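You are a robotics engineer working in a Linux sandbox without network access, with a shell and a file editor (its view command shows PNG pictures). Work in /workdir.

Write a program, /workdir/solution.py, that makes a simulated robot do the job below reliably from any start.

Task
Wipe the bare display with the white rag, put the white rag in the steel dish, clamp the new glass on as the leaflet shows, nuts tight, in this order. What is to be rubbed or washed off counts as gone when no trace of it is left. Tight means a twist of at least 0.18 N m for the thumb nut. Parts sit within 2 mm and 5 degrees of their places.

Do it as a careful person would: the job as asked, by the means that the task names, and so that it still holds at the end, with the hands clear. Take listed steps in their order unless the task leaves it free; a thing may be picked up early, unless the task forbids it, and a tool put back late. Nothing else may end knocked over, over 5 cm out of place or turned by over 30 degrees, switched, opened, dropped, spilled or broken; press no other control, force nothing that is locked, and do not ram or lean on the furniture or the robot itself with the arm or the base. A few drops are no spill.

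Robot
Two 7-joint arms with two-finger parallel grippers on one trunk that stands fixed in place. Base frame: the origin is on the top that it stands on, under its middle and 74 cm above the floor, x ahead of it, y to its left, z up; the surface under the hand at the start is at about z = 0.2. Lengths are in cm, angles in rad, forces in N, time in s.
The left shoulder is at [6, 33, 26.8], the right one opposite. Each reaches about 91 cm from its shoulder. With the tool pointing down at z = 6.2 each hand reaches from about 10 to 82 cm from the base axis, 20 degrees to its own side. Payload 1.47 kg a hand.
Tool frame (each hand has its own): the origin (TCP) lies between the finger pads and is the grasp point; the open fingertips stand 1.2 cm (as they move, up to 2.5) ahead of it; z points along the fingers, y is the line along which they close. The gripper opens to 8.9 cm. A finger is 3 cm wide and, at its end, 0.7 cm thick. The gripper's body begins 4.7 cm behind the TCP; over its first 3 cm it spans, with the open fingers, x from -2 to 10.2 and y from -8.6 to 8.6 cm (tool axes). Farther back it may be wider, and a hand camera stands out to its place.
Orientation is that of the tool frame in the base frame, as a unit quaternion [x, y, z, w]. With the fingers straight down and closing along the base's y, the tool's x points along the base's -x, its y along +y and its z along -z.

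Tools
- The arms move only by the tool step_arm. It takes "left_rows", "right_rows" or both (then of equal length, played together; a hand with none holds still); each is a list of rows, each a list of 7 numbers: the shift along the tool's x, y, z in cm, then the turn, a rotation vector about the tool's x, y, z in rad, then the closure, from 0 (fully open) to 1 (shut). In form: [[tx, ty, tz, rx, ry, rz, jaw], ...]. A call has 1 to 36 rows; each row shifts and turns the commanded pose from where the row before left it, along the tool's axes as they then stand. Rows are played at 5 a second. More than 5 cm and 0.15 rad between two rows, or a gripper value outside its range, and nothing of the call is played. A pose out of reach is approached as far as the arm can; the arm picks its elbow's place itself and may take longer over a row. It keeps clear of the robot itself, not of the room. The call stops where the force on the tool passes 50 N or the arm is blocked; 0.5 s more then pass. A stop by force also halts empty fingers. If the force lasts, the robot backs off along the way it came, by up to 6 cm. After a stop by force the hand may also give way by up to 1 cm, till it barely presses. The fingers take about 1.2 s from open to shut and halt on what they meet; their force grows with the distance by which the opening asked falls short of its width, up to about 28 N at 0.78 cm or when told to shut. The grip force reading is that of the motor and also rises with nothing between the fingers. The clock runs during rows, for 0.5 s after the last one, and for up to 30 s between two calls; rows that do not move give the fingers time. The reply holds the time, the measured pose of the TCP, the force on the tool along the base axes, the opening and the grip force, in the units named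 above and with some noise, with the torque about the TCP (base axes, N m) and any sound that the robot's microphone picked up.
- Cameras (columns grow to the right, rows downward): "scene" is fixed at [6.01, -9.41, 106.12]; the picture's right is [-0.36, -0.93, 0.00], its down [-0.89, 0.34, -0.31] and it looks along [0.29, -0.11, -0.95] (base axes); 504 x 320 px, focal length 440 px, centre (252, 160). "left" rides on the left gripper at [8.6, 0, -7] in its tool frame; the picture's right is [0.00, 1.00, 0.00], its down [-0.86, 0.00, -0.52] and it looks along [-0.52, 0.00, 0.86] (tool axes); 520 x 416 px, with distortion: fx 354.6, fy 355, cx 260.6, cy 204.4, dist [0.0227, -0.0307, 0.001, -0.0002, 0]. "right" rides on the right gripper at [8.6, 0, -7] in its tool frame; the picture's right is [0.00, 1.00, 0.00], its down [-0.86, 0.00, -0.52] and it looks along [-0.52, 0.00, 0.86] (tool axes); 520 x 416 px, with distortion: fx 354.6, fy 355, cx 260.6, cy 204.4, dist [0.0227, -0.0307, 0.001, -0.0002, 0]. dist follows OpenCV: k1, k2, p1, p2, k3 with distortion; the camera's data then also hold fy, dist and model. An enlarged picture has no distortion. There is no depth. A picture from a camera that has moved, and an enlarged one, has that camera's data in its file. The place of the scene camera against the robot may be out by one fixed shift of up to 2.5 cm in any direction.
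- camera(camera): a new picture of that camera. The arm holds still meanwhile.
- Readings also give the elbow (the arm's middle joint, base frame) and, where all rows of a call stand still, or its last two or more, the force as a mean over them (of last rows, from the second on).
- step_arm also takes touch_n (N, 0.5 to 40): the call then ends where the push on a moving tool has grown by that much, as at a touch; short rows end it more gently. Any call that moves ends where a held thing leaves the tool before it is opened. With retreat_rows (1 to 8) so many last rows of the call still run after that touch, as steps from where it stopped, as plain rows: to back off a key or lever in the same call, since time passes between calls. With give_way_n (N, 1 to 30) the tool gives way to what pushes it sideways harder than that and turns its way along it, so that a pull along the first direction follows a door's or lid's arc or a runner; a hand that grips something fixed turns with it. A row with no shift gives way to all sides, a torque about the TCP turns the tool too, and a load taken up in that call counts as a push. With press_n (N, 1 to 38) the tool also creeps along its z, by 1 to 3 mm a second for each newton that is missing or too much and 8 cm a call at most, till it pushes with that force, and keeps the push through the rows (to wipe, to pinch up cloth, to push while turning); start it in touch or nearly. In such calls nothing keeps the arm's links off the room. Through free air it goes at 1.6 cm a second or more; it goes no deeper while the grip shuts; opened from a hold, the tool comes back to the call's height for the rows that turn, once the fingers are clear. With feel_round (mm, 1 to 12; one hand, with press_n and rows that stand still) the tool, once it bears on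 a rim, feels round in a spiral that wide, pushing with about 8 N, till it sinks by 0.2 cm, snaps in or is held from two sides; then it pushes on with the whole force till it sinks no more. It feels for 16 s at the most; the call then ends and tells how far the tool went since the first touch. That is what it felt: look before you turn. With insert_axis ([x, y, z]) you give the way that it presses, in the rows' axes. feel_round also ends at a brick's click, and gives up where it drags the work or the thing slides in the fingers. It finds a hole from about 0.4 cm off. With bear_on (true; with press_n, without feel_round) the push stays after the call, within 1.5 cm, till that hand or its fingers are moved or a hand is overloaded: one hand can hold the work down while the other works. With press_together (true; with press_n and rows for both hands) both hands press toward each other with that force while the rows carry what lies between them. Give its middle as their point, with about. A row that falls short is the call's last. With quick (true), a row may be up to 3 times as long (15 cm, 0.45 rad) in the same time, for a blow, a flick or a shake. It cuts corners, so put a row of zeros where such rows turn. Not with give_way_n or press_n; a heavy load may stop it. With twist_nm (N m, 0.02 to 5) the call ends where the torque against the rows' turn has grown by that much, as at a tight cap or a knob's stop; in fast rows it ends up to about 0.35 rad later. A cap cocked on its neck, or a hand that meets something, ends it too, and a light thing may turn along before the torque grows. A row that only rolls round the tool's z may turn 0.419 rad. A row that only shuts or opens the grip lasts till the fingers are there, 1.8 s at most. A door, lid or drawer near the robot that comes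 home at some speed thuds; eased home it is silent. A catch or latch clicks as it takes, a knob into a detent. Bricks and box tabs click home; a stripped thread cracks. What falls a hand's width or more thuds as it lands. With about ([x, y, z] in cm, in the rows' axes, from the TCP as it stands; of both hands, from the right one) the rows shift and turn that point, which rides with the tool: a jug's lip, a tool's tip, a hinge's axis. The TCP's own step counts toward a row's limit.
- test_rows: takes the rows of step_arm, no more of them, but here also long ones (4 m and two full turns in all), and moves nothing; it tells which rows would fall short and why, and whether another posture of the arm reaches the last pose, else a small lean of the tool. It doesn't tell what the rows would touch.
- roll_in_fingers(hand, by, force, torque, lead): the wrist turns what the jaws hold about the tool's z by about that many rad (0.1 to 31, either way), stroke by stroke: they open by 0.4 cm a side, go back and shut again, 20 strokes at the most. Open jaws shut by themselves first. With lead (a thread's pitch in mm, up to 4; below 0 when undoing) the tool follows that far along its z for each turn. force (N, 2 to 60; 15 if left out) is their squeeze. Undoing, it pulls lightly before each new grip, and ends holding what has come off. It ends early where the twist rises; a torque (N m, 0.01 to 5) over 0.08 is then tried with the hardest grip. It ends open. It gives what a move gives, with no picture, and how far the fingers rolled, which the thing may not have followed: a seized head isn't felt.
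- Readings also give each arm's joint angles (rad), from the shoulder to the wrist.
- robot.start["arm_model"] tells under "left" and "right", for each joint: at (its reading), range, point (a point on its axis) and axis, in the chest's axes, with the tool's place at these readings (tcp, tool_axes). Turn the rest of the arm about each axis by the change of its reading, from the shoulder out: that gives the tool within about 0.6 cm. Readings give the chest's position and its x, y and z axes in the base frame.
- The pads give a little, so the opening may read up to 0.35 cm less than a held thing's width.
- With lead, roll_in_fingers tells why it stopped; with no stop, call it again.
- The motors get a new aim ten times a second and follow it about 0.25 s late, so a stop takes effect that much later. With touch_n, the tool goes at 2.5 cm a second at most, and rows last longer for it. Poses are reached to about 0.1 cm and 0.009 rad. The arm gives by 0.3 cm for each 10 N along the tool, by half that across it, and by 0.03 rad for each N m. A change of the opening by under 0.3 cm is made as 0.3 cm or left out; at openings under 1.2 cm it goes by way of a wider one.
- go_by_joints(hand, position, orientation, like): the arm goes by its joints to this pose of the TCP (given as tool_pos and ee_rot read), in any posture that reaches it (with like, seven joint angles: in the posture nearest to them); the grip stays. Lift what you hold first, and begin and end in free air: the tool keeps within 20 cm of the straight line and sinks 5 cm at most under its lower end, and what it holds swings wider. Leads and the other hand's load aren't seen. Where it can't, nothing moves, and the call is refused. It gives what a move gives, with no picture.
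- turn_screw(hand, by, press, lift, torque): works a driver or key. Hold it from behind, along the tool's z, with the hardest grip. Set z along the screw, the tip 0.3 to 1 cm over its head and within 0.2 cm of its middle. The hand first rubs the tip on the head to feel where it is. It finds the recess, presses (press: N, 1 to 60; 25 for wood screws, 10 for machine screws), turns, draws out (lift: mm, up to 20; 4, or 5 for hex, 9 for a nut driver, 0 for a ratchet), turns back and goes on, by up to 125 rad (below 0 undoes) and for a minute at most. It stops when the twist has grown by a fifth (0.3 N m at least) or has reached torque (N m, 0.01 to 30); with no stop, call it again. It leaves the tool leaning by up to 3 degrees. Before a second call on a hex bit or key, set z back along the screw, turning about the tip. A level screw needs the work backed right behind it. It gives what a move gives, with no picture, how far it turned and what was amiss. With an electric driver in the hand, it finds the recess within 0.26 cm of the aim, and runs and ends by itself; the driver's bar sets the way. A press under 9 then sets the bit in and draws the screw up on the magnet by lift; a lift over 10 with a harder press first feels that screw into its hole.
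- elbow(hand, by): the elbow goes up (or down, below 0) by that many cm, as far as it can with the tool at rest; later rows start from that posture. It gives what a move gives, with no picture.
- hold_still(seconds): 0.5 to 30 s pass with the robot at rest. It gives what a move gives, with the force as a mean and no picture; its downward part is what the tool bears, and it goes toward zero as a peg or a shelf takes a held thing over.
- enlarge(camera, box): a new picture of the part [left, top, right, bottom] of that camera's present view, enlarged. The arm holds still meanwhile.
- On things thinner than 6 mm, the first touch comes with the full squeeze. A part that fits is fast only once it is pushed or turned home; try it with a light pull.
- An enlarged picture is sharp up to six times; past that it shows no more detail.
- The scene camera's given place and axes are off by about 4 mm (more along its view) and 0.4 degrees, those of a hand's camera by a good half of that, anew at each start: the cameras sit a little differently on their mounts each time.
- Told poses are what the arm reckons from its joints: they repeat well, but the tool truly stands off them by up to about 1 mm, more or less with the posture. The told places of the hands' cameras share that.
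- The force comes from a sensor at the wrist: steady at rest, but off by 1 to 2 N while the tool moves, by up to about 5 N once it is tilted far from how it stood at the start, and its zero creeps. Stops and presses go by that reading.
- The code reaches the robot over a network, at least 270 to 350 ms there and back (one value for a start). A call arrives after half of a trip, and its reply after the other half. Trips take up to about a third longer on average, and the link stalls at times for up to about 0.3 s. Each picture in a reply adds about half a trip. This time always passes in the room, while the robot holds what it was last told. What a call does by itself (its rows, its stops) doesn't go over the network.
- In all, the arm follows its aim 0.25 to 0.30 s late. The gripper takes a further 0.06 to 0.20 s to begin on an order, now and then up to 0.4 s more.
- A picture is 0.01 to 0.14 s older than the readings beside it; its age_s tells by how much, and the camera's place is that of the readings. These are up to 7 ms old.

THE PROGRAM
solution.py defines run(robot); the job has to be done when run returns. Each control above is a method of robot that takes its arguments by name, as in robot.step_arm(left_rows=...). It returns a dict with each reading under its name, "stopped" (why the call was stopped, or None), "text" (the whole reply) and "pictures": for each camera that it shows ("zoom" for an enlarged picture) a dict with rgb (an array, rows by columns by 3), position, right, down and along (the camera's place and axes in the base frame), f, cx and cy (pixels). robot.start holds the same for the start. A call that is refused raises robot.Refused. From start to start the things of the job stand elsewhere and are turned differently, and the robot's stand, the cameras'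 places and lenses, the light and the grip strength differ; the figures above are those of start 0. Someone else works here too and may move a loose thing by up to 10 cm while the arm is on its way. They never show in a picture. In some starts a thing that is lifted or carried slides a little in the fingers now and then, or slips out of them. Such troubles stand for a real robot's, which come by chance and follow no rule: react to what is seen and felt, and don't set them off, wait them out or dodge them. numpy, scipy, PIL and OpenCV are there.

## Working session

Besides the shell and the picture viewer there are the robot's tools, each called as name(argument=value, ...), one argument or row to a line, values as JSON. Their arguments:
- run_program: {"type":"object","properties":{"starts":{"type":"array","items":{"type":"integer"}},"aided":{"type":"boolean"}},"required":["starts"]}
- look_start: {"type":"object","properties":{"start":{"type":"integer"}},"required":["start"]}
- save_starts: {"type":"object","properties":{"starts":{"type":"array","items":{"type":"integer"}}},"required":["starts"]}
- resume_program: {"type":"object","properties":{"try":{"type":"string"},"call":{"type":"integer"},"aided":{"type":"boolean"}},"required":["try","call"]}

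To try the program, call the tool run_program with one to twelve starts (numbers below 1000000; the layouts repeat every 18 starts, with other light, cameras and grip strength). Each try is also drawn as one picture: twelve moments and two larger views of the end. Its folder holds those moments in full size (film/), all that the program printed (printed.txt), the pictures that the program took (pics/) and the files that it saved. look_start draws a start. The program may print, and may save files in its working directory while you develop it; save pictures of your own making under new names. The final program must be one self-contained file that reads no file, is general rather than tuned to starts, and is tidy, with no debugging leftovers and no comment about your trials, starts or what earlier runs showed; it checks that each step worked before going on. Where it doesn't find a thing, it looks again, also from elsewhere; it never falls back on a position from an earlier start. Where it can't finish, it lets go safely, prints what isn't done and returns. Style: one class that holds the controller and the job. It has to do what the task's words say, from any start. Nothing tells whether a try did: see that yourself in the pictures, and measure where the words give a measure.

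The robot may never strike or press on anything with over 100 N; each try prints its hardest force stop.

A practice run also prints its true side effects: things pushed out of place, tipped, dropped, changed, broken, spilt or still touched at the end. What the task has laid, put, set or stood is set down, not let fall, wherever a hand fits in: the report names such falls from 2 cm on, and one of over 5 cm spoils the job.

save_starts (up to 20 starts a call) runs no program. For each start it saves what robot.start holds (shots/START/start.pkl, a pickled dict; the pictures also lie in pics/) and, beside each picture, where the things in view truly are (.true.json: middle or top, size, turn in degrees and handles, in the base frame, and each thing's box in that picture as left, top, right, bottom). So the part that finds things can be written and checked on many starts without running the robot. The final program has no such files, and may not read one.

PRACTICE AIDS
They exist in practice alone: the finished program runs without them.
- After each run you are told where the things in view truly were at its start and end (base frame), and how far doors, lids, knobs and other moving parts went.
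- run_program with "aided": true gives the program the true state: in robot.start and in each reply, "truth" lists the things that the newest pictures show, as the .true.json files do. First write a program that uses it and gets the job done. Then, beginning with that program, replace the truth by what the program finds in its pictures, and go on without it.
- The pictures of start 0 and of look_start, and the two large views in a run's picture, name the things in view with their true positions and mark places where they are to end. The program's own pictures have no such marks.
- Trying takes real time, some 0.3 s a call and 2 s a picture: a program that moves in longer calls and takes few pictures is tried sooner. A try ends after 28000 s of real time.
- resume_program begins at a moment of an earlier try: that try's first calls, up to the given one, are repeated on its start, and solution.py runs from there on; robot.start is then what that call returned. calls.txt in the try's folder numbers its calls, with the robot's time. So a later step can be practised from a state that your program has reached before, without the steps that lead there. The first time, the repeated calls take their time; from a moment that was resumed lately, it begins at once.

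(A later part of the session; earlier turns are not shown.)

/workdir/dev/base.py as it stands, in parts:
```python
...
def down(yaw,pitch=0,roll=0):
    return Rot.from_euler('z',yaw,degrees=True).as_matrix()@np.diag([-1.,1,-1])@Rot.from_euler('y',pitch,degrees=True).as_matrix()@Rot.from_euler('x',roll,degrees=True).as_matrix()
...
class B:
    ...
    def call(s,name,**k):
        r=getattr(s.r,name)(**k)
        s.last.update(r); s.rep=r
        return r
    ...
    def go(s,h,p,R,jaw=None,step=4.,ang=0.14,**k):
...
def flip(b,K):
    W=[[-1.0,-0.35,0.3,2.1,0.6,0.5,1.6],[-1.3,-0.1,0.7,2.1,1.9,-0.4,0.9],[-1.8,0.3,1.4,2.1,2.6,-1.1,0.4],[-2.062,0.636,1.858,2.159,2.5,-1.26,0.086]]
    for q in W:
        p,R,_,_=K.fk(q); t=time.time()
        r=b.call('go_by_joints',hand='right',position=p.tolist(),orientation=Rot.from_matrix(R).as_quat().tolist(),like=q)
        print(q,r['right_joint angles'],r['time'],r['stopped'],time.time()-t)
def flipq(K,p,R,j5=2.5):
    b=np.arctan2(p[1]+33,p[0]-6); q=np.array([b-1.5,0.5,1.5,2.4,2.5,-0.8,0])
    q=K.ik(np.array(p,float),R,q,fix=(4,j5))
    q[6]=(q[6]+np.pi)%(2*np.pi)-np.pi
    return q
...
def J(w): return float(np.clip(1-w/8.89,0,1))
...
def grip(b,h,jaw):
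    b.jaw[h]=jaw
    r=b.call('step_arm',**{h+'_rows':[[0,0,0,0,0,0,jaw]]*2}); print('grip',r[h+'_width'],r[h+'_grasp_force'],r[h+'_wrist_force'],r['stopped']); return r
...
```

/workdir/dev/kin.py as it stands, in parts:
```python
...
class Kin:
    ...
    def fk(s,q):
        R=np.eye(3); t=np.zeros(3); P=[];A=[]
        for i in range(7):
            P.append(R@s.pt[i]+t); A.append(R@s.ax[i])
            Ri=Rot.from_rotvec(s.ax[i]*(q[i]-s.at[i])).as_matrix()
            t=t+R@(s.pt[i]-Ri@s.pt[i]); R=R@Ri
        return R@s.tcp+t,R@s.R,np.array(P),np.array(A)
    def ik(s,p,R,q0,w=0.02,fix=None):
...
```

```bash
cd /workdir; cut -c1-220 runs/011_start0/printed.txt | head -75; cat runs/011_start0/calls.txt | head -8
```

```text
time: 0.0
left_tool_pos: [46.29, -1.8, 26.7]
left_ee_rot: [0.0, 1.0, 0.0, 0.0]
left_wrist_force: [0.0, 0.0, 0.0]
left_wrist_torque: [0.0, 0.0, 0.0]
left_width: 8.88
left_grasp_force: 0.1
left_joint angles: [0.436, 0.197, 0.307, 1.696, -0.063, 1.258, -2.384]
left_elbow: [15.0, 27.11, 54.59]
right_tool_pos: [35.65, -53.26, 32.26]
right_ee_rot: [0.0, 1.0, 0.0, 0.0]
right_wrist_force: [0.0, 0.0, 0.0]
right_wrist_torque: [0.0, 0.0, 0.0]
right_width: 8.88
right_grasp_force: 0.1
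right_joint angles: [-0.956, -0.428, 0.286, 2.166, 0.12, 1.389, 2.426]
right_elbow: [2.81, -25.89, 55.51]
chest position: [0.0, 0.0, 26.8]
chest axes: [[1.0, -0.0004, 0.0], [0.0004, 1.0, 0.0], [0.0, 0.0, 1.0]]
go left [36. 20. 22.] err [ 0.66 -1.56  0.38] [0.    0.    7.407] F [0.0, 0.2, 0.1] w 8.88 t 4.5 q [-0.478, 2.056, 2.527, 2.292, -1.325, 2.588, -3.061]
left j5 0 dy 180 r 28   [-0.175 -0.209  0.     2.92  -0.     0.431 -0.   ] dq 1.32 err [-15.515 -14.822  -0.15 ] dt 3.8 for 2.46 stopped (left hand): the force on the tool passed its limit at 50 N (the readings are from 
left j5 0 dy 180 r 25   [-0.175 -0.324  0.     3.02  -0.     0.445 -0.   ] dq 1.3 err [-14.42  -14.421  -0.65 ] dt 1.7 for 0.23 stopped (left hand): the force on the tool passed its limit at 56 N (the readings are from a
left j5 0 dy 180 r 23   [-0.175 -0.414  0.     3.087 -0.     0.468 -0.   ] dq 1.28 err [-12.421 -13.854  -0.79 ] dt 1.3 for 0.06 stopped (left hand): the force on the tool passed its limit at 51 N (the readings are from 
left j5 0 dy 180 r 21   [-0.175 -0.521  0.     3.154 -0.     0.508 -0.   ] dq 1.28 err [-10.321 -13.437  -0.96 ] dt 1.4 for 0.03 stopped (left hand): the force on the tool passed its limit at 50 N (the readings are from 
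left j5 0 dy 180 r 19  REFUSED [-0.175 -0.656  0.     3.223  0.     0.574 -0.   ] it found no way there; nothing moved
left j5 0 dy -90 r 28  REFUSED [-0.175 -0.209  0.     2.92  -0.     0.431  1.571] it found no way there; nothing moved
left j5 0.6 dy 180 r 28   [-1.036 -0.333  1.008  2.89   0.6    0.512 -0.418] dq 0.02 err [-0.025  0.088  0.03 ] dt 3.3 for 1.36 None
left j5 0.6 dy 180 r 25   [-0.792 -0.407  0.793  2.992  0.6    0.522 -0.402] dq 0.04 err [-0.09   0.019 -0.02 ] dt 1.4 for 0.30 None
left j5 0.6 dy 180 r 23   [-0.663 -0.478  0.688  3.059  0.6    0.544 -0.388] dq 0.01 err [-0.001  0.016 -0.02 ] dt 1.1 for 0.10 None
left j5 0.6 dy 180 r 21  REFUSED [-0.557 -0.571  0.612  3.128  0.6    0.582 -0.369] it found no way there; nothing moved
left j5 0.6 dy -90 r 28   [-1.036 -0.333  1.007  2.89   0.6    0.512  1.153] dq 0.03 err [ 0.005 -0.072 -0.02 ] dt 3.2 for 1.51 None
left j5 0.6 dy -90 r 25   [-0.791 -0.407  0.792  2.992  0.6    0.522  1.169] dq 0.03 err [-0.06  -0.001 -0.02 ] dt 1.4 for 0.29 None
left j5 0.6 dy -90 r 23  REFUSED [-0.663 -0.478  0.688  3.06   0.6    0.544  1.183] it found no way there; nothing moved
left j5 -0.6 dy 180 r 28   [ 0.687 -0.333 -1.007  2.89  -0.6    0.512  0.418] dq 0.05 err [0.015 0.058 0.01 ] dt 3.4 for 1.72 None
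left j5 -0.6 dy 180 r 25   [ 0.442 -0.407 -0.793  2.992 -0.6    0.522  0.402] dq 0.04 err [ 0.04  -0.061  0.03 ] dt 1.4 for 0.24 None
left j5 -0.6 dy 180 r 23   [ 0.314 -0.478 -0.688  3.06  -0.6    0.544  0.387] dq 0.01 err [-0.001  0.006  0.02 ] dt 1.1 for 0.10 None
left j5 -0.6 dy 180 r 21   [ 0.208 -0.571 -0.612  3.128 -0.6    0.582  0.368] dq 0.02 err [0.009 0.033 0.06 ] dt 1.3 for 0.10 None
left j5 -0.6 dy 180 r 19  REFUSED [ 0.119 -0.693 -0.561  3.198 -0.6    0.646  0.343] it found no way there; nothing moved
left j5 -0.6 dy -90 r 28   [ 0.687 -0.333 -1.007  2.89  -0.6    0.512  1.988] dq 0.07 err [-0.025  0.018  0.03 ] dt 3.2 for 1.58 None
left j5 -0.6 dy -90 r 25   [ 0.442 -0.407 -0.792  2.992 -0.6    0.522  1.972] dq 0.02 err [0.02  0.029 0.03 ] dt 1.2 for 0.18 None
left j5 -0.6 dy -90 r 23   [ 0.313 -0.478 -0.688  3.06  -0.6    0.544  1.958] dq 0.03 err [-0.001  0.026  0.   ] dt 1.2 for 0.12 None
left j5 -0.6 dy -90 r 21   [ 0.208 -0.571 -0.612  3.128 -0.6    0.582  1.939] dq 0.03 err [ 0.009 -0.037 -0.04 ] dt 1.2 for 0.11 None
left j5 -0.6 dy -90 r 19  REFUSED [ 0.118 -0.694 -0.561  3.198 -0.6    0.646  1.914] it found no way there; nothing moved
left j5 1.0 dy 180 r 28  REFUSED [-1.322 -0.611  1.354  2.842  1.     0.729 -0.7  ] it found no way there; nothing moved
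left j5 1.0 dy -90 r 28  REFUSED [-1.322 -0.611  1.354  2.842  1.     0.729  0.871] it found no way there; nothing moved
left j5 -1.0 dy 180 r 28   [ 0.973 -0.611 -1.354  2.842 -1.     0.728  0.699] dq 0.06 err [ 0.005 -0.012  0.02 ] dt 3.6 for 1.29 None
left j5 -1.0 dy 180 r 25   [ 0.782 -0.644 -1.216  2.944 -1.     0.733  0.678] dq 0.05 err [-0.04  -0.021  0.03 ] dt 1.3 for 0.20 None
left j5 -1.0 dy 180 r 23   [ 0.654 -0.689 -1.128  3.013 -1.     0.751  0.658] dq 0.05 err [0.049 0.036 0.05 ] dt 1.2 for 0.13 None
left j5 -1.0 dy 180 r 21   [ 0.528 -0.756 -1.052  3.083 -1.     0.787  0.63 ] dq 0.03 err [ 0.009 -0.007 -0.01 ] dt 1.2 for 0.10 None
left j5 -1.0 dy 180 r 19  REFUSED [ 0.403 -0.855 -0.99   3.155 -1.     0.848  0.592] it found no way there; nothing moved
left j5 -1.0 dy -90 r 28   [ 0.973 -0.611 -1.354  2.842 -1.     0.728  2.27 ] dq 0.07 err [ 0.015  0.008 -0.02 ] dt 3.2 for 1.60 None
left j5 -1.0 dy -90 r 25   [ 0.782 -0.644 -1.215  2.944 -1.     0.733  2.249] dq 0.06 err [-0.01  -0.031  0.02 ] dt 1.3 for 0.21 None
left j5 -1.0 dy -90 r 23   [ 0.654 -0.689 -1.128  3.013 -1.     0.751  2.229] dq 0.06 err [0.029 0.036 0.04 ] dt 1.2 for 0.13 None
left j5 -1.0 dy -90 r 21   [ 0.527 -0.756 -1.051  3.083 -1.     0.787  2.201] dq 0.06 err [-0.001 -0.007  0.01 ] dt 1.2 for 0.13 None
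left j5 -1.0 dy -90 r 19  REFUSED [ 0.403 -0.855 -0.99   3.155 -1.     0.848  2.163] it found no way there; nothing moved
1 4.5 s step_arm
2 8.3 s go_by_joints
3 10.0 s go_by_joints
4 11.3 s go_by_joints
5 12.7 s go_by_joints
6 16.0 s go_by_joints
7 17.4 s go_by_joints
8 18.5 s go_by_joints
```

View /workdir/runs/011_start0/film.png

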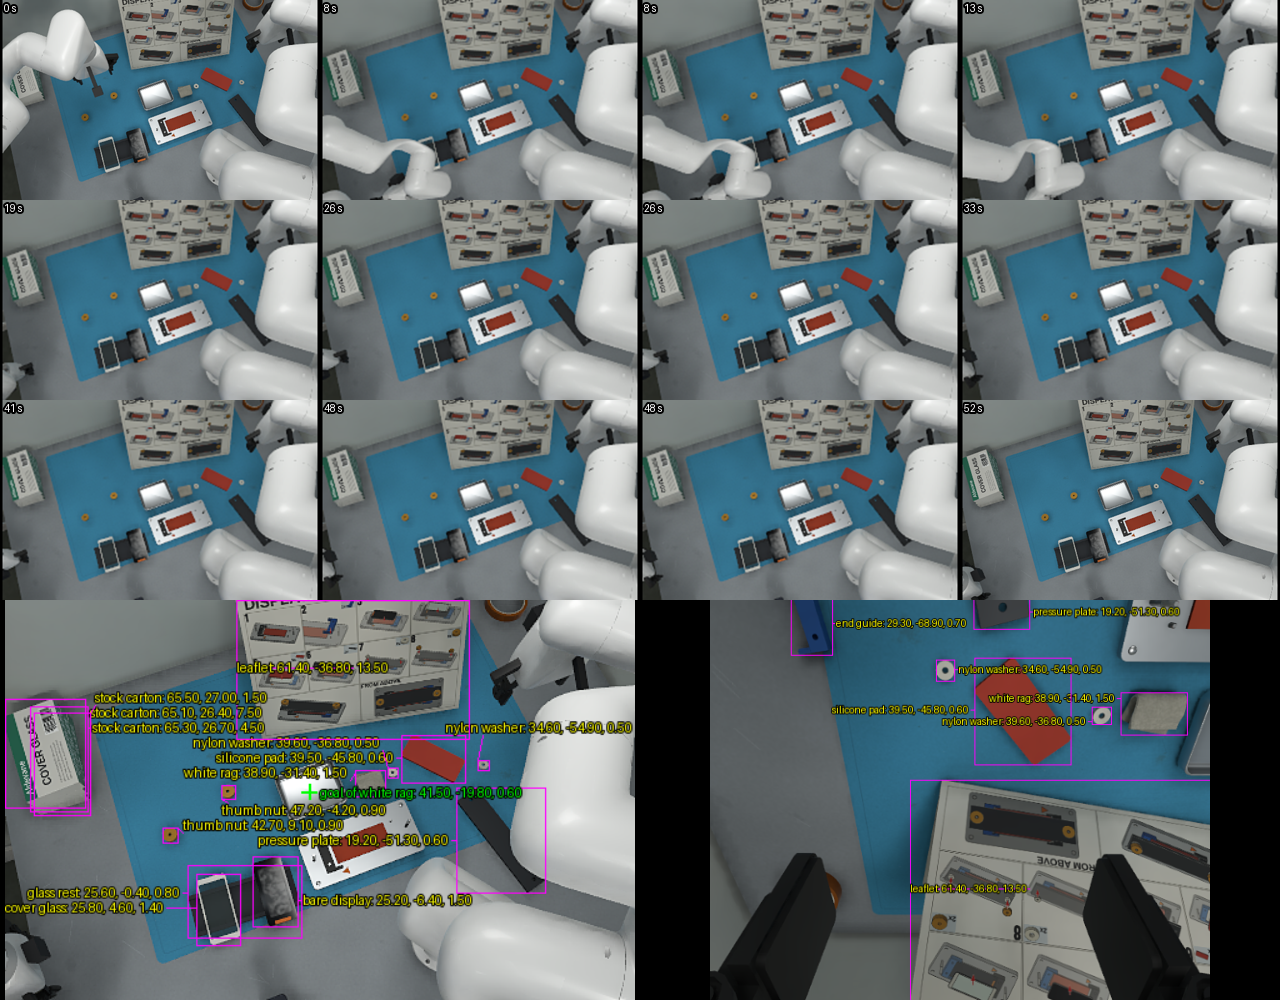

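```bash
cd /workdir; python3 - <<'E'
import sys; sys.path.insert(0,'dev')
from base import *
from kin import Kin
st=pickle.load(open('shots/0/start.pkl','rb'))
K=Kin(st['arm_model']['right'])
for q in [[-1.0,-0.35,0.3,2.1,0.6,0.5,1.6],[-1.3,-0.1,0.7,2.1,1.9,-0.4,0.9],[-1.8,0.3,1.4,2.1,2.6,-1.1,0.4],[-2.062,0.636,1.858,2.159,2.5,-1.26,0.086]]:
    p,R,P,A=K.fk(q); print(p,R[:,2],P[3],P[5])
for j5 in (2.2,2.5,2.8):
  for z in (3,9.5,20):
    q=None
    for r in (14,16,18,22,30,40,48,52,54,56):
        q=flipq(K,[6+r,-33,z],down(0),j5) if q is None else K.ik(np.array([6+r,-33,z]),down(0),q,fix=(4,j5))
        if q is None: print(j5,z,r,None); break
        p,R,P,A=K.fk(q); print(j5,z,r,q,'elbow',P[3]-[6,-33,0],'wrist',P[5]-[6,-33,0])
for s in range(18):
    st=pickle.load(open(f'shots/{s}/start.pkl','rb')); print(s,st['chest position'],st['chest axes'],np.array(st['right_joint angles']),np.array(st['left_joint angles']))
E
```

```text
[ 50.344 -64.955  47.765] [ 0.732 -0.356 -0.582] [  4.424 -27.673  56.047] [ 30.944 -50.668  57.06 ]
[ 40.761 -75.318  35.94 ] [ 0.41  -0.769 -0.491] [  9.548 -33.128  56.357] [ 37.425 -52.929  48.369]
[ 30.284 -55.902  19.155] [-0.109 -0.15  -0.983] [  8.881 -43.439  54.53 ] [ 40.484 -53.18   42.724]
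[ 29.984 -52.001  22.   ] [-0.001 -0.    -1.   ] [  2.798 -49.666  51.259] [ 37.572 -51.338  46.676]
2.2 3 14 [-1.647  0.549  2.035  3.015  2.2   -0.615  1.297] elbow [  3.672 -13.596  53.028] wrist [16.052  7.316 27.681]
2.2 3 16 [-1.568  0.512  1.916  2.942  2.2   -0.607  1.24 ] elbow [  4.982 -12.795  53.214] wrist [18.465  7.188 27.681]
2.2 3 18 [-1.473  0.495  1.792  2.869  2.2   -0.61   1.193] elbow [  6.358 -12.344  53.133] wrist [20.801  7.064 27.681]
2.2 3 22 [-1.278  0.504  1.561  2.724  2.2   -0.639  1.116] elbow [  9.12  -12.069  52.44 ] wrist [25.337  6.827 27.681]
2.2 3 30 [-0.981  0.618  1.248  2.422  2.2   -0.746  0.99 ] elbow [ 14.336 -12.457  49.725] wrist [34.165  6.356 27.681]
2.2 3 40 [-0.744  0.828  1.065  1.996  2.2   -0.922  0.833] elbow [ 20.266 -12.401  44.738] wrist [45.108  5.628 27.682]
2.2 3 48 [-0.57   1.023  0.994  1.571  2.2   -1.086  0.674] elbow [ 24.692 -10.601  39.613] wrist [53.935  4.747 27.681]
2.2 3 52 [-0.463  1.137  0.97   1.294  2.2   -1.183  0.566] elbow [26.84  -8.564 36.419] wrist [58.412  4.08  27.681]
2.2 3 54 [-0.395  1.205  0.96   1.116  2.2   -1.241  0.496] elbow [27.904 -6.987 34.468] wrist [60.683  3.619 27.681]
2.2 3 56 [-0.303  1.292  0.951  0.875  2.2   -1.315  0.398] elbow [28.968 -4.575 31.918] wrist [63.004  2.952 27.681]
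2.2 9.5 14 [-1.554  1.131  2.149  2.996  2.2   -1.214  1.458] elbow [  4.83  -25.213  41.874] wrist [14.855  7.55  34.181]
2.2 9.5 16 [-1.574  1.009  2.097  2.92   2.2   -1.131  1.355] elbow [  4.462 -23.403  44.651] wrist [17.622  7.423 34.181]
2.2 9.5 18 [-1.562  0.922  2.036  2.846  2.2   -1.078  1.28 ] elbow [  4.894 -21.887  46.377] wrist [20.18   7.279 34.181]
2.2 9.5 22 [-1.478  0.817  1.895  2.7    2.2   -1.024  1.169] elbow [  6.827 -19.661  48.086] wrist [24.972  6.994 34.181]
2.2 9.5 30 [-1.215  0.763  1.597  2.398  2.2   -1.025  1.012] elbow [ 11.946 -17.063  48.07 ] wrist [34.025  6.446 34.181]
2.2 9.5 40 [-0.884  0.853  1.308  1.971  2.2   -1.119  0.839] elbow [ 18.489 -14.549  45.041] wrist [45.079  5.653 34.182]
2.2 9.5 48 [-0.636  0.992  1.151  1.543  2.2   -1.239  0.671] elbow [ 23.527 -11.414  41.029] wrist [53.952  4.726 34.181]
2.2 9.5 52 [-0.496  1.086  1.086  1.258  2.2   -1.319  0.557] elbow [26.018 -8.804 38.279] wrist [58.448  4.023 34.181]
2.2 9.5 54 [-0.411  1.147  1.055  1.072  2.2   -1.371  0.482] elbow [27.284 -6.909 36.5  ] wrist [60.732  3.528 34.181]
2.2 9.5 56 [-0.293  1.231  1.018  0.805  2.2   -1.444  0.373] elbow [28.618 -3.981 33.97 ] wrist [63.076  2.773 34.181]Traceback (most recent call last):
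  File "<stdin>", line 12, in <module>
  File "/workdir/dev/base.py", line 51, in flipq
    q[6]=(q[6]+np.pi)%(2*np.pi)-np.pi
          ~^^^
TypeError: 'NoneType' object is not subscriptable
```

save_starts(
  starts=[18,19,20,25,31,36],
)

```text
shots/18: start.pkl, pics/000_scene.true.json, pics/000_right.true.json, pics/000_left.true.json
shots/19: start.pkl, pics/000_scene.true.json, pics/000_right.true.json, pics/000_left.true.json
shots/20: start.pkl, pics/000_scene.true.json, pics/000_right.true.json, pics/000_left.true.json
shots/25: start.pkl, pics/000_scene.true.json, pics/000_right.true.json, pics/000_left.true.json
shots/31: start.pkl, pics/000_scene.true.json, pics/000_right.true.json, pics/000_left.true.json
shots/36: start.pkl, pics/000_scene.true.json, pics/000_right.true.json, pics/000_left.true.json
```

```bash
cd /workdir; python3 - <<'E'
import sys; sys.path.insert(0,'dev')
from base import *
from kin import Kin
import json,glob
st=pickle.load(open('shots/0/start.pkl','rb'))
K=Kin(st['arm_model']['right'])
for j5 in (2.5,2.8):
  for z in (3,9.5,15,20):
    q=flipq(K,[46,-33,z],down(0),j5); q0=q
    out=[]
    for rs in ((40,30,22,18,16,14,12),(48,52,54,56,57)):
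      q=q0
      for r in rs:
        q=K.ik(np.array([6+r,-33,z]),down(0),q,fix=(4,j5))
        if q is None: break
        p,R,P,A=K.fk(q); out.append((r,q,P[3]-[6,-33,0]))
    for r,q,e in sorted(out,key=lambda t:t[0]): print(j5,z,r,q,'elbow',e)
for s in list(range(18))+[18,19,20,25,31,36]:
    st=pickle.load(open(f'shots/{s}/start.pkl','rb'))
    T={t['name']:t['centre'] for f in glob.glob(f'shots/{s}/pics/*.true.json') for t in json.load(open(f))['things'] if 'centre' in t}
    print(s,st['chest position'],st['chest axes'][0],np.array(st['right_joint angles']),np.array(st['left_joint angles']),T.get('bare display'),T.get('pressure plate'))
E
```

```text
2.5 3 12 [-1.98   0.384  2.323  3.021  2.5   -0.474  0.967] elbow [ 0.483 -8.534 55.316]
2.5 3 14 [-1.87   0.332  2.168  2.949  2.5   -0.467  0.913] elbow [ 2.155 -7.741 55.465]
2.5 3 16 [-1.717  0.3    1.983  2.879  2.5   -0.469  0.871] elbow [ 3.795 -7.282 55.415]
2.5 3 18 [-1.537  0.286  1.779  2.808  2.5   -0.479  0.836] elbow [ 5.379 -7.041 55.221]
2.5 3 22 [-1.189  0.302  1.399  2.666  2.5   -0.511  0.78 ] elbow [ 8.373 -6.95  54.51 ]
2.5 3 30 [-0.77   0.434  0.96   2.369  2.5   -0.613  0.692] elbow [13.805 -7.394 52.118]
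2.5 3 40 [-0.54   0.664  0.757  1.949  2.5   -0.785  0.586] elbow [19.93  -7.738 47.516]
2.5 3 48 [-0.406  0.885  0.687  1.53   2.5   -0.961  0.477] elbow [24.519 -6.912 42.204]
2.5 3 52 [-0.328  1.022  0.665  1.256  2.5   -1.074  0.402] elbow [26.75  -5.691 38.559]
2.5 3 54 [-0.279  1.106  0.655  1.08   2.5   -1.144  0.352] elbow [27.857 -4.663 36.206]
2.5 3 56 [-0.212  1.218  0.647  0.839  2.5   -1.239  0.282] elbow [28.966 -2.999 32.982]
2.5 3 57 [-0.155  1.311  0.643  0.635  2.5   -1.317  0.221] elbow [29.532 -1.419 30.278]
2.5 9.5 12 [-1.946  0.793  2.413  2.985  2.5   -0.914  1.064] elbow [ -3.377 -18.138  50.164]
2.5 9.5 14 [-1.946  0.692  2.347  2.915  2.5   -0.863  0.983] elbow [ -2.318 -16.127  51.716]
2.5 9.5 16 [-1.91   0.614  2.266  2.846  2.5   -0.83   0.924] elbow [ -0.889 -14.653  52.698]
2.5 9.5 18 [-1.845  0.553  2.17   2.777  2.5   -0.81   0.877] elbow [  0.692 -13.557  53.295]
2.5 9.5 22 [-1.65   0.475  1.934  2.637  2.5   -0.796  0.806] elbow [  3.968 -12.098  53.71 ]
2.5 9.5 30 [-1.161  0.465  1.416  2.343  2.5   -0.833  0.704] elbow [ 10.286 -10.637  52.632]
2.5 9.5 40 [-0.716  0.622  0.994  1.924  2.5   -0.953  0.588] elbow [17.525 -9.406 48.951]
2.5 9.5 48 [-0.48   0.821  0.817  1.501  2.5   -1.101  0.474] elbow [22.969 -7.632 44.133]
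2.5 9.5 52 [-0.365  0.953  0.755  1.22   2.5   -1.204  0.396] elbow [25.665 -5.964 40.655]
2.5 9.5 54 [-0.299  1.037  0.727  1.036  2.5   -1.272  0.342] elbow [27.047 -4.678 38.325]
2.5 9.5 56 [-0.208  1.157  0.696  0.768  2.5   -1.371  0.263] elbow [28.529 -2.59  34.901]
2.5 15 12 [-1.703  1.111  2.446  2.922  2.5   -1.284  1.293] elbow [  0.118 -24.692  43.43 ]
2.5 15 14 [-1.794  0.962  2.398  2.85   2.5   -1.187  1.136] elbow [ -1.361 -22.071  46.732]
2.5 15 16 [-1.822  0.853  2.342  2.782  2.5   -1.125  1.036] elbow [ -1.246 -19.98   48.833]
2.5 15 18 [-1.814  0.767  2.275  2.714  2.5   -1.083  0.963] elbow [ -0.417 -18.323  50.259]
2.5 15 22 [-1.72   0.643  2.111  2.578  2.5   -1.034  0.86 ] elbow [  2.162 -15.914  51.866]
2.5 15 30 [-1.347  0.54   1.683  2.289  2.5   -1.022  0.726] elbow [  8.325 -13.036  52.236]
2.5 15 40 [-0.838  0.616  1.182  1.871  2.5   -1.103  0.592] elbow [ 16.025 -10.536  49.569]
2.5 15 48 [-0.525  0.788  0.921  1.439  2.5   -1.232  0.467] elbow [22.013 -7.91  45.215]
2.5 15 52 [-0.376  0.917  0.822  1.141  2.5   -1.331  0.38 ] elbow [25.07  -5.751 41.789]
2.5 15 54 [-0.288  1.006  0.773  0.934  2.5   -1.402  0.318] elbow [26.707 -4.088 39.301]
2.5 15 56 [-0.136  1.182  0.703  0.519  2.5   -1.55   0.191] elbow [28.832 -0.513 34.195]
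2.5 20 14 [-1.507  1.22   2.452  2.779  2.5   -1.506  1.406] elbow [  4.996 -25.853  40.69 ]
2.5 20 16 [-1.642  1.052  2.396  2.704  2.5   -1.391  1.203] elbow [  1.886 -23.72   44.69 ]
2.5 20 18 [-1.691  0.939  2.339  2.635  2.5   -1.323  1.082] elbow [  1.174 -21.777  47.064]
2.5 20 22 [-1.678  0.78   2.204  2.501  2.5   -1.243  0.93 ] elbow [  2.25  -18.737  49.824]
2.5 20 30 [-1.412  0.616  1.841  2.217  2.5   -1.193  0.754] elbow [  7.488 -14.778  51.534]
2.5 20 40 [-0.909  0.624  1.323  1.797  2.5   -1.243  0.596] elbow [ 15.189 -11.207  49.82 ]
2.5 20 48 [-0.54   0.771  0.997  1.349  2.5   -1.358  0.454] elbow [21.532 -7.759 45.838]
2.5 20 52 [-0.355  0.902  0.861  1.018  2.5   -1.461  0.352] elbow [24.938 -4.987 42.275]
2.5 20 54 [-0.233  1.013  0.783  0.747  2.5   -1.551  0.267] elbow [26.957 -2.589 39.163]
2.8 3 12 [-2.384  0.25   2.578  2.97   2.8   -0.404  0.524] elbow [-0.202 -4.053 56.292]
2.8 3 14 [-2.224  0.195  2.393  2.902  2.8   -0.404  0.494] elbow [ 1.683 -3.683 56.293]
2.8 3 16 [-1.962  0.157  2.112  2.833  2.8   -0.411  0.471] elbow [ 3.44  -3.474 56.166]
2.8 3 18 [-1.599  0.14   1.735  2.765  2.8   -0.422  0.452] elbow [ 5.091 -3.37  55.937]
2.8 3 22 [-0.934  0.17   1.052  2.625  2.8   -0.455  0.421] elbow [ 8.149 -3.349 55.236]
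2.8 3 30 [-0.46   0.335  0.565  2.331  2.8   -0.552  0.373] elbow [13.623 -3.617 53.022]
2.8 3 40 [-0.298  0.579  0.414  1.915  2.8   -0.717  0.316] elbow [19.793 -3.876 48.697]
2.8 3 48 [-0.22   0.811  0.369  1.5    2.8   -0.894  0.259] elbow [24.442 -3.54  43.423]
2.8 3 52 [-0.178  0.959  0.355  1.228  2.8   -1.013  0.218] elbow [26.713 -2.942 39.607]
2.8 3 54 [-0.151  1.051  0.349  1.053  2.8   -1.09   0.191] elbow [27.843 -2.412 37.058]
2.8 3 56 [-0.113  1.178  0.344  0.811  2.8   -1.195  0.153] elbow [28.978 -1.521 33.45 ]
2.8 3 57 [-0.081  1.287  0.342  0.601  2.8   -1.287  0.118] elbow [29.561 -0.629 30.267]
2.8 9.5 12 [-2.443  0.554  2.691  2.928  2.8   -0.752  0.563] elbow [-7.252 -9.079 54.208]
2.8 9.5 14 [-2.412  0.468  2.628  2.862  2.8   -0.724  0.524] elbow [-5.097 -8.02  55.013]
2.8 9.5 16 [-2.349  0.395  2.541  2.797  2.8   -0.706  0.493] elbow [-2.996 -7.263 55.515]
2.8 9.5 18 [-2.249  0.333  2.424  2.73   2.8   -0.696  0.469] elbow [-0.975 -6.71  55.788]
2.8 9.5 22 [-1.907  0.246  2.06   2.594  2.8   -0.694  0.432] elbow [ 2.816 -5.991 55.825]
2.8 9.5 30 [-0.942  0.26   1.079  2.304  2.8   -0.742  0.378] elbow [ 9.584 -5.314 54.479]
2.8 9.5 40 [-0.437  0.483  0.583  1.889  2.8   -0.869  0.317] elbow [17.078 -4.79  50.709]
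2.8 9.5 48 [-0.272  0.722  0.449  1.471  2.8   -1.027  0.257] elbow [22.692 -3.959 45.659]
2.8 9.5 52 [-0.203  0.876  0.408  1.192  2.8   -1.14   0.215] elbow [25.49  -3.115 41.861]
2.8 9.5 54 [-0.164  0.974  0.39   1.008  2.8   -1.216  0.186] elbow [26.935 -2.437 39.243]
2.8 9.5 56 [-0.112  1.116  0.371  0.739  2.8   -1.329  0.142] elbow [28.506 -1.297 35.282]
2.8 15 12 [-2.358  0.736  2.705  2.846  2.8   -1.01   0.638] elbow [ -9.864 -12.963  51.718]
2.8 15 14 [-2.365  0.641  2.661  2.786  2.8   -0.968  0.58 ] elbow [ -8.133 -11.387  53.076]
2.8 15 16 [-2.345  0.557  2.605  2.724  2.8   -0.938  0.537] elbow [ -6.233 -10.218  54.058]
2.8 15 18 [-2.298  0.484  2.533  2.662  2.8   -0.916  0.504] elbow [-4.28  -9.325 54.746]
2.8 15 22 [-2.117  0.364  2.319  2.531  2.8   -0.893  0.455] elbow [-0.399 -8.068 55.453]
2.8 15 30 [-1.346  0.268  1.521  2.249  2.8   -0.908  0.388] elbow [ 6.898 -6.637 54.989]
2.8 15 40 [-0.566  0.431  0.745  1.836  2.8   -1.007  0.319] elbow [15.206 -5.447 51.807]
2.8 15 48 [-0.309  0.67   0.516  1.409  2.8   -1.152  0.253] elbow [21.537 -4.15  46.93 ]
2.8 15 52 [-0.212  0.833  0.447  1.113  2.8   -1.265  0.206] elbow [24.785 -3.025 43.012]
2.8 15 54 [-0.16   0.943  0.416  0.906  2.8   -1.348  0.172] elbow [26.544 -2.128 40.11 ]
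2.8 15 56 [-0.065  1.177  0.371  0.455  2.8   -1.537  0.095] elbow [29.001  0.031 33.523]
2.8 20 12 [-2.236  0.846  2.709  2.745  2.8   -1.214  0.731] elbow [ -9.863 -16.127  49.798]
2.8 20 14 [-2.275  0.749  2.672  2.689  2.8   -1.166  0.65 ] elbow [ -8.872 -14.125  51.458]
2.8 20 16 [-2.281  0.662  2.626  2.632  2.8   -1.129  0.592] elbow [ -7.429 -12.617  52.721]
2.8 20 18 [-2.261  0.585  2.57   2.573  2.8   -1.101  0.548] elbow [ -5.761 -11.444  53.672]
2.8 20 22 [-2.148  0.454  2.408  2.449  2.8   -1.066  0.484] elbow [-2.149 -9.742 54.849]
2.8 20 30 [-1.564  0.303  1.781  2.174  2.8   -1.059  0.4  ] elbow [ 5.193 -7.669 55.092]
2.8 20 40 [-0.669  0.405  0.883  1.761  2.8   -1.138  0.32 ] elbow [13.976 -5.88  52.419]
2.8 20 48 [-0.327  0.642  0.565  1.318  2.8   -1.277  0.246] elbow [20.891 -4.112 47.606]
2.8 20 52 [-0.202  0.821  0.468  0.989  2.8   -1.399  0.19 ] elbow [24.61  -2.628 43.344]
2.8 20 54 [-0.128  0.964  0.419  0.717  2.8   -1.507  0.144] elbow [26.864 -1.295 39.564]
0 [0.0, 0.0, 26.8] [1.0, -0.0004, 0.0] [-0.956 -0.428  0.286  2.166  0.12   1.389  2.426] [ 0.436  0.197  0.307  1.696 -0.063  1.258 -2.384] [25.2, -6.4, 1.5] [19.2, -51.3, 0.6]
1 [-0.01, -0.0, 26.8] [1.0, 0.0, 0.0] [-1.435 -0.257 -0.063  2.189 -0.017  1.208  1.651] [ 0.764  0.047  0.075  1.794 -0.003  1.3   -2.3  ] [27.8, 4.2, 1.5] [19.9, -42.7, 0.6]
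2 [-0.01, -0.01, 26.8] [1.0, 0.0, 0.0] [-1.367 -0.269 -0.138  2.044 -0.038  1.365  1.649] [ 0.846 -0.093  0.105  1.737  0.009  1.497 -2.192] [35.2, -1.9, 1.5] [21.6, -49.5, 0.6]
3 [0.0, 0.01, 26.79] [1.0, -0.0004, 0.0] [-1.239 -0.428  0.778  2.19   0.309  1.278  2.543] [ 0.443  0.162  0.271  1.445 -0.044  1.541 -2.431] [30.9, 2.0, 1.5] [21.7, -45.1, 0.6]
4 [0.01, -0.0, 26.79] [1.0, -0.0004, 0.0] [-1.292 -0.26   0.035  1.948  0.009  1.452  1.883] [ 0.536  0.159  0.176  1.55  -0.028  1.435 -2.429] [20.9, -7.6, 1.5] [20.1, -56.4, 0.6]
5 [0.01, -0.01, 26.79] [1.0, 0.0, 0.0] [-0.869 -0.686  0.469  2.21   0.29   1.562  2.644] [ 0.527  0.147  0.173  1.696 -0.026  1.3   -2.436] [23.1, -2.0, 1.5] [19.5, -45.9, 0.6]
6 [0.02, 0.02, 26.82] [1.0, 0.0, 0.0] [-1.524 -0.258 -0.023  1.927 -0.005  1.473  1.597] [ 0.841  0.131  0.054  1.632 -0.007  1.381 -2.244] [17.1, -1.6, 1.5] [15.4, -61.6, 0.6]
7 [-0.0, 0.0, 26.8] [1.0, -0.0004, 0.0] [-1.201 -0.267  0.115  2.119  0.031  1.288  2.044] [ 0.483  0.117  0.194  1.56  -0.023  1.466 -2.464] [29.6, 9.2, 1.5] [19.7, -34.1, 0.6]
8 [0.0, 0.02, 26.81] [1.0, -0.0004, 0.0] [-1.459 -0.253 -0.049  2.206 -0.014  1.189  1.641] [ 0.445  0.311  0.286  1.47  -0.089  1.374 -2.405] [24.1, -0.9, 1.5] [19.6, -54.9, 0.6]
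9 [-0.01, -0.01, 26.81] [1.0, 0.0, 0.0] [-1.255 -0.257  0.007  1.918 -0.002  1.478  1.892] [ 0.529  0.182  0.199  1.653 -0.038  1.311 -2.407] [23.6, -3.2, 1.5] [28.8, -59.0, 0.6]
10 [-0.0, -0.01, 26.8] [1.0, 0.0, 0.0] [-1.114 -0.422  0.487  2.147  0.197  1.377  2.44 ] [ 0.752  0.035  0.079  1.745 -0.002  1.361 -2.311] [27.9, 0.8, 1.5] [22.6, -53.2, 0.6]
11 [0.01, 0.01, 26.82] [1.0, 0.0, 0.0] [-1.047 -0.559  0.496  2.239  0.258  1.41   2.484] [ 0.445  0.178  0.29   1.508 -0.052  1.464 -2.407] [20.2, 2.6, 1.5] [19.6, -58.3, 0.6]
12 [0.01, 0.01, 26.81] [1.0, 0.0, 0.0] [-1.072 -0.552  0.665  2.297  0.346  1.309  2.571] [ 0.792  0.093 -0.161  1.899  0.016  1.152 -2.519] [24.4, 1.8, 1.5] [24.7, -41.1, 0.6]
13 [-0.02, -0.01, 26.79] [1.0, -0.0004, 0.0] [-1.531 -0.26  -0.017  2.161 -0.003  1.241  1.595] [ 0.623 -0.08   0.326  1.717  0.026  1.499 -2.196] [17.8, 0.0, 1.5] [17.2, -48.2, 0.6]
14 [-0.01, -0.0, 26.81] [1.0, 0.0, 0.0] [-1.121 -0.567  0.805  2.121  0.401  1.447  2.688] [ 0.531  0.155  0.178  1.665 -0.028  1.323 -2.426] [28.3, 7.0, 1.5] [18.0, -47.7, 0.6]
15 [0.03, 0.0, 26.8] [1.0, 0.0, 0.0] [-1.269 -0.265  0.017  2.124  0.003  1.283  1.888] [ 0.785  0.096  0.091  1.695 -0.01   1.349 -2.264] [26.7, -0.6, 1.5] [23.0, -48.8, 0.6]
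16 [0.01, 0.01, 26.8] [1.0, 0.0, 0.0] [-1.346 -0.628 -0.063  2.271 -0.038  1.497  1.749] [ 0.291  0.286  0.398  1.529 -0.112  1.349 -2.442] [19.6, 3.1, 1.4] [20.1, -42.8, 0.6]
17 [-0.01, 0.01, 26.78] [1.0, 0.0, 0.0] [-1.487 -0.258 -0.058  2.162 -0.016  1.243  1.606] [ 0.574  0.164  0.138  1.56  -0.024  1.419 -2.428] [19.5, -3.3, 1.5] [19.4, -61.4, 0.6]
18 [0.0, -0.0, 26.81] [1.0, 0.0, 0.0] [-1.527 -0.267 -0.019  2.047 -0.005  1.361  1.597] [ 0.867 -0.063  0.103  1.703  0.005  1.499 -2.171] [25.2, -6.4, 1.5] [19.2, -51.3, 0.6]
19 [0.02, 0.01, 26.79] [1.0, -0.0004, 0.0] [-1.384 -0.258 -0.112  2.187 -0.03   1.211  1.66 ] [ 0.45   0.194  0.298  1.506 -0.058  1.45  -2.391] [27.8, 4.2, 1.5] [19.9, -42.8, 0.6]
20 [0.0, 0.0, 26.8] [1.0, 0.0, 0.0] [-1.496 -0.26  -0.028  1.941 -0.007  1.461  1.621] [ 0.463  0.131  0.23   1.606 -0.031  1.407 -2.443] [35.2, -1.9, 1.5] [21.6, -49.5, 0.6]
25 [0.0, 0.01, 26.79] [1.0, -0.0004, 0.0] [ 1.272 -0.845 -0.677  2.152 -0.492  1.693 -2.424] [ 0.567 -0.173  0.12   2.046  0.021  1.267 -2.463] [29.6, 9.2, 1.5] [19.7, -34.1, 0.6]
31 [-0.01, 0.01, 26.8] [1.0, 0.0, 0.0] [-1.518 -0.265 -0.028  2.108 -0.007  1.299  1.599] [ 0.408  0.164  0.539  1.463 -0.084  1.536 -2.194] [17.8, 0.0, 1.5] [17.2, -48.2, 0.6]
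36 [-0.01, 0.02, 26.79] [1.0, -0.0004, 0.0] [-1.524 -0.253 -0.021  1.899 -0.005  1.496  1.597] [ 0.546  0.164  0.162  1.482 -0.026  1.499 -2.433] [25.2, -6.4, 1.5] [19.2, -51.3, 0.6]
```

```bash
cd /workdir; cat > solution.py <<'E'
import sys; sys.path.insert(0,'/workdir/dev')
from base import *
from kin import Kin
def run(robot):
    b=B(robot)
    KL=Kin(robot.start['arm_model']['left']); K=Kin(robot.start['arm_model']['right'])
    b.go('left',[36,10,26],down(40,0))
    flip(b,K)
    def fq(p,R,j5):
        be=np.arctan2(p[1]+33,p[0]-6); r=np.hypot(p[1]+33,p[0]-6)
        q=np.array([be-0.45,.5,.6,1.9,2.8,-.87,0.3])
        for rr in np.linspace(40,r,6):
            q=K.ik(np.array([6+rr*np.cos(be),-33+rr*np.sin(be),p[2]]),R if rr==r else down(np.degrees(be)),q,fix=(4,j5))
            if q is None: return None
        q[6]=(q[6]+np.pi)%(2*np.pi)-np.pi
        return q
    def tryit(h,p,R,q):
        if q is None: return 'n'
        try:
            r=b.call('go_by_joints',hand=h,position=[float(x) for x in p],orientation=Rot.from_matrix(R).as_quat().tolist(),like=q.tolist())
        except robot.Refused as e:
            return 'R'
        qq=np.array(r[h+'_joint angles'])
        return 'S' if r['stopped'] else ('ok' if np.abs(qq-q).max()<0.15 else 'd%.1f'%np.abs(qq-q).max())
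    be=np.radians(-90)
    tryit('right',[6,-63,15],down(-90+180),fq([6,-63,15],down(90),2.6))
    for w in (6.5,):
      grip(b,'right',J(w))
      for j5 in (2.4,2.8):
        for head in (0,45,90,135,-135,-90,-45):
          R=down(-90+head+180); o=[]
          for r in (21,19,17,15.5,14,12.5):
            p=np.array([6,-33-r,9.5]); s=tryit('right',p,R,fq(p,R,j5))
            if s=='ok':
                t=b.r.test_rows(right_rows=[[0,0,3.5,0,0,0,J(w)]]*2)['text']
                s+='+' if 'every row' in t else '-'
                if '-' in s and len(o)<6: print('   ',t[:250])
            o.append((r,s))
            if s[:2]!='ok': break
          print('w',w,'j5',j5,'head',head,o)
          p=np.array([6,-33-22,9.5]); tryit('right',p,R,fq(p,R,j5))
    print(b.rep['text'])
E
```

```text
(no output)
```

run_program(
  starts=[7],
  aided=true,
)

```text
start 7: the program ran to its end; ended at 74 s after 35 calls; force stops 0; side effects: none; picture: runs/013_start7/film.png
truly, at the start (base frame, cm): white rag middle [38.9, -21.4, 1.5], its own corners [[40.6, -18.7, 2.2], [41.4, -19.4, 1.6], [41.2, -19.4, 1.0], [39.9, -19.1, 0.5]], 31% lying open; bare display middle [29.6, 9.2, 1.5], turned 23.0 degrees; dish top [41.5, -9.8, 0.6], turned -90.0 degrees; end guide middle [23.1, -55.1, 0.8], turned -136.0 degrees; cover glass middle [25.2, 19.3, 1.4], turned 23.0 degrees; silicone pad middle [38.8, -32.7, 0.6], turned -115.0 degrees; pressure plate middle [19.7, -34.1, 0.6], turned -88.0 degrees; nylon washer middle [44.5, -44.9, 0.5], turned 93.0 degrees; nylon washer middle [31.8, -49.5, 0.5], turned -41.0 degrees; thumb nut middle [33.5, 0.3, 0.9], turned 75.0 degrees; thumb nut middle [42.0, 7.1, 0.9], turned 33.0 degrees; leaflet middle [65.3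, -14.0, 13.5], turned -94.0 degrees; steel dish middle [41.5, -9.8, 1.3], turned -90.0 degrees; glass rest middle [27.2, 14.7, 0.8], turned -67.0 degrees
truly, at the end (base frame, cm): white rag middle [38.9, -21.4, 1.5], its own corners [[40.6, -18.7, 2.2], [41.4, -19.4, 1.6], [41.2, -19.4, 1.0], [39.9, -19.1, 0.5]], 31% lying open; bare display middle [29.6, 9.2, 1.5], turned 23.0 degrees; dish top [41.5, -9.8, 0.6], turned -90.0 degrees; end guide middle [23.1, -55.1, 0.8], turned -136.0 degrees; cover glass middle [25.2, 19.3, 1.4], turned 23.0 degrees; silicone pad middle [38.8, -32.7, 0.6], turned -115.0 degrees; pressure plate middle [19.7, -34.1, 0.6], turned -88.0 degrees; nylon washer middle [44.5, -44.9, 0.5], turned 93.0 degrees; nylon washer middle [31.8, -49.5, 0.5], turned -41.0 degrees; thumb nut middle [33.5, 0.3, 0.9], turned 75.0 degrees; thumb nut middle [42.0, 7.1, 0.9], turned 33.0 degrees; glass rest middle [27.2, 14.7, 0.8], turned -67.0 degrees; steel dish middle [41.5, -9.8, 1.3], turned -90.0 degrees; leaflet middle [65.3, -14.0, 13.5], turned -94.0 degrees; stock carton middle [65.1, 36.4, 7.5], turned 3.0 degrees
go left [36. 10. 26.] err [-0.06  0.03 -0.06] [ 0.039 -0.108 -0.014] F [-0.2, -0.2, 0.2] w 8.88 t 2.0 q [0.44, -0.337, 0.19, 2.283, 0.066, 1.19, -1.848]
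[-1.0, -0.35, 0.3, 2.1, 0.6, 0.5, 1.6] [-0.977, -0.347, 0.281, 2.101, 0.585, 0.496, 1.616] 4.0 None 1.5711865425109863
[-1.3, -0.1, 0.7, 2.1, 1.9, -0.4, 0.9] [-1.227, -0.098, 0.634, 2.112, 1.866, -0.403, 0.935] 6.6 None 2.2326653003692627
[-1.8, 0.3, 1.4, 2.1, 2.6, -1.1, 0.4] [-1.792, 0.272, 1.377, 2.1, 2.627, -1.086, 0.374] 8.6 None 2.008484363555908
[-2.062, 0.636, 1.858, 2.159, 2.5, -1.26, 0.086] [-2.059, 0.649, 1.864, 2.161, 2.489, -1.267, 0.094] 10.3 None 1.2773644924163818
grip 6.48 0.0 [0.2, 0.0, -0.1] None
w 6.5 j5 2.4 head 0 [(21, 'd0.3')]
w 6.5 j5 2.4 head 45 [(21, 'd0.3')]
w 6.5 j5 2.4 head 90 [(21, 'd0.3')]
w 6.5 j5 2.4 head 135 [(21, 'd0.3')]
w 6.5 j5 2.4 head -135 [(21, 'd0.3')]
w 6.5 j5 2.4 head -90 [(21, 'd0.3')]
w 6.5 j5 2.4 head -45 [(21, 'd0.3')]
w 6.5 j5 2.8 head 0 [(21, 'd0.9')]
w 6.5 j5 2.8 head 45 [(21, 'R')]
w 6.5 j5 2.8 head 90 [(21, 'd0.8')]
w 6.5 j5 2.8 head 135 [(21, 'd0.8')]
w 6.5 j5 2.8 head -135 [(21, 'd0.8')]
w 6.5 j5 2.8 head -90 [(21, 'd0.9')]
w 6.5 j5 2.8 head -45 [(21, 'd0.9')]
time: 73.6
left_tool_pos: [35.95, 10.02, 25.94]
left_ee_rot: [-0.343, 0.939, -0.001, 0.001]
left_wrist_force: [0.0, -0.5, 0.2]
left_wrist_torque: [0.08, 0.01, 0.01]
left_width: 8.88
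left_grasp_force: 0.0
left_joint angles: [0.44, -0.337, 0.19, 2.283, 0.066, 1.189, -1.847]
left_elbow: [1.21, 34.19, 56.19]
right_tool_pos: [6.0, -54.99, 9.47]
right_ee_rot: [-0.382, 0.924, 0.002, 0.001]
right_wrist_force: [-0.3, -0.2, -0.2]
right_wrist_torque: [0.03, -0.05, -0.01]
right_width: 6.48
right_grasp_force: 0.1
right_joint angles: [-3.016, 0.899, 1.885, 2.709, 2.149, -1.089, -1.127]
right_elbow: [-15.11, -40.72, 46.29]
chest position: [-0.0, 0.0, 26.8]
chest axes: [[1.0, 0.0, 0.0], [0.0, 1.0, 0.0], [0.0, 0.0, 1.0]]
```

```bash
cd /workdir; cut -c1-300 runs/012_start7/printed.txt | head -75
```

```text
cut: runs/012_start7/printed.txt: No such file or directory
```

```bash
cd /workdir; python3 - <<'E'
s=open('solution.py').read()
s=s.replace("be=np.radians(-90)\n    tryit('right',[6,-63,15],down(-90+180),fq([6,-63,15],down(90),2.6))","tryit('right',[32,-33,12],down(90),fq([32,-33,12],down(90),2.6))")
s=s.replace("R=down(-90+head+180)","R=down(head+180)").replace("np.array([6,-33-r,9.5])","np.array([6+r,-33,9.5])").replace("np.array([6,-33-22,9.5])","np.array([6+22,-33,9.5])")
s=s.replace("(21,19,17,15.5,14,12.5)","(19,17,15.5,14,12.5)").replace("(2.4,2.8)","(2.3,2.6)").replace("    print(b.rep['text'])\n","")
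open('solution.py','w').write(s)
E
```

```text
(no output)
```

run_program(
  starts=[7],
  aided=true,
)

```text
start 7: the program ran to its end; ended at 92 s after 69 calls; force stops 0; side effects: none; picture: runs/014_start7/film.png
truly, at the start (base frame, cm): white rag middle [38.9, -21.4, 1.5], its own corners [[40.6, -18.7, 2.2], [41.4, -19.4, 1.6], [41.2, -19.4, 1.0], [39.9, -19.1, 0.5]], 31% lying open; bare display middle [29.6, 9.2, 1.5], turned 23.0 degrees; dish top [41.5, -9.8, 0.6], turned -90.0 degrees; end guide middle [23.1, -55.1, 0.8], turned -136.0 degrees; cover glass middle [25.2, 19.3, 1.4], turned 23.0 degrees; silicone pad middle [38.8, -32.7, 0.6], turned -115.0 degrees; pressure plate middle [19.7, -34.1, 0.6], turned -88.0 degrees; nylon washer middle [44.5, -44.9, 0.5], turned 93.0 degrees; nylon washer middle [31.8, -49.5, 0.5], turned -41.0 degrees; thumb nut middle [33.5, 0.3, 0.9], turned 75.0 degrees; thumb nut middle [42.0, 7.1, 0.9], turned 33.0 degrees; leaflet middle [65.3, -14.0, 13.5], turned -94.0 degrees; steel dish middle [41.5, -9.8, 1.3], turned -90.0 degrees; glass rest middle [27.2, 14.7, 0.8], turned -67.0 degrees
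truly, at the end (base frame, cm): white rag middle [38.9, -21.4, 1.5], its own corners [[40.6, -18.7, 2.2], [41.4, -19.4, 1.6], [41.2, -19.4, 1.0], [39.9, -19.1, 0.5]], 31% lying open; bare display middle [29.6, 9.2, 1.5], turned 23.0 degrees; dish top [41.5, -9.8, 0.6], turned -90.0 degrees; end guide middle [23.1, -55.1, 0.8], turned -136.0 degrees; cover glass middle [25.2, 19.3, 1.4], turned 23.0 degrees; silicone pad middle [38.8, -32.7, 0.6], turned -115.0 degrees; pressure plate middle [19.7, -34.1, 0.6], turned -88.0 degrees; thumb nut middle [33.5, 0.3, 0.9], turned 75.0 degrees; thumb nut middle [42.0, 7.1, 0.9], turned 33.0 degrees; glass rest middle [27.2, 14.7, 0.8], turned -67.0 degrees; steel dish middle [41.5, -9.8, 1.3], turned -90.0 degrees; leaflet middle [65.3, -14.0, 13.5], turned -94.0 degrees; stock carton middle [65.1, 36.4, 7.5], turned 3.0 degrees
go left [36. 10. 26.] err [-0.06  0.03 -0.06] [ 0.039 -0.108 -0.014] F [-0.2, -0.2, 0.2] w 8.88 t 2.0 q [0.44, -0.337, 0.19, 2.283, 0.066, 1.19, -1.848]
[-1.0, -0.35, 0.3, 2.1, 0.6, 0.5, 1.6] [-0.962, -0.347, 0.267, 2.103, 0.578, 0.494, 1.614] 4.0 None 1.8748986721038818
[-1.3, -0.1, 0.7, 2.1, 1.9, -0.4, 0.9] [-1.243, -0.099, 0.646, 2.112, 1.873, -0.401, 0.93] 6.6 None 2.1043214797973633
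[-1.8, 0.3, 1.4, 2.1, 2.6, -1.1, 0.4] [-1.801, 0.274, 1.386, 2.101, 2.625, -1.084, 0.372] 8.6 None 2.2252326011657715
[-2.062, 0.636, 1.858, 2.159, 2.5, -1.26, 0.086] [-2.061, 0.651, 1.866, 2.164, 2.487, -1.265, 0.098] 10.3 None 1.451897144317627
grip 6.48 0.1 [0.0, -0.3, 0.1] None
w 6.5 j5 2.3 head 0 [(19, 'ok+'), (17, 'R')]
w 6.5 j5 2.3 head 45 [(19, 'ok+'), (17, 'R')]
w 6.5 j5 2.3 head 90 [(19, 'R')]
w 6.5 j5 2.3 head 135 [(19, 'ok+'), (17, 'R')]
w 6.5 j5 2.3 head -135 [(19, 'ok+'), (17, 'R')]
w 6.5 j5 2.3 head -90 [(19, 'ok+'), (17, 'R')]
w 6.5 j5 2.3 head -45 [(19, 'ok+'), (17, 'R')]
w 6.5 j5 2.6 head 0 [(19, 'ok+'), (17, 'ok+'), (15.5, 'R')]
w 6.5 j5 2.6 head 45 [(19, 'ok+'), (17, 'ok+'), (15.5, 'R')]
w 6.5 j5 2.6 head 90 [(19, 'ok+'), (17, 'R')]
w 6.5 j5 2.6 head 135 [(19, 'ok+'), (17, 'R')]
w 6.5 j5 2.6 head -135 [(19, 'ok+'), (17, 'ok+'), (15.5, 'R')]
w 6.5 j5 2.6 head -90 [(19, 'ok+'), (17, 'R')]
w 6.5 j5 2.6 head -45 [(19, 'ok+'), (17, 'ok+'), (15.5, 'R')]
```

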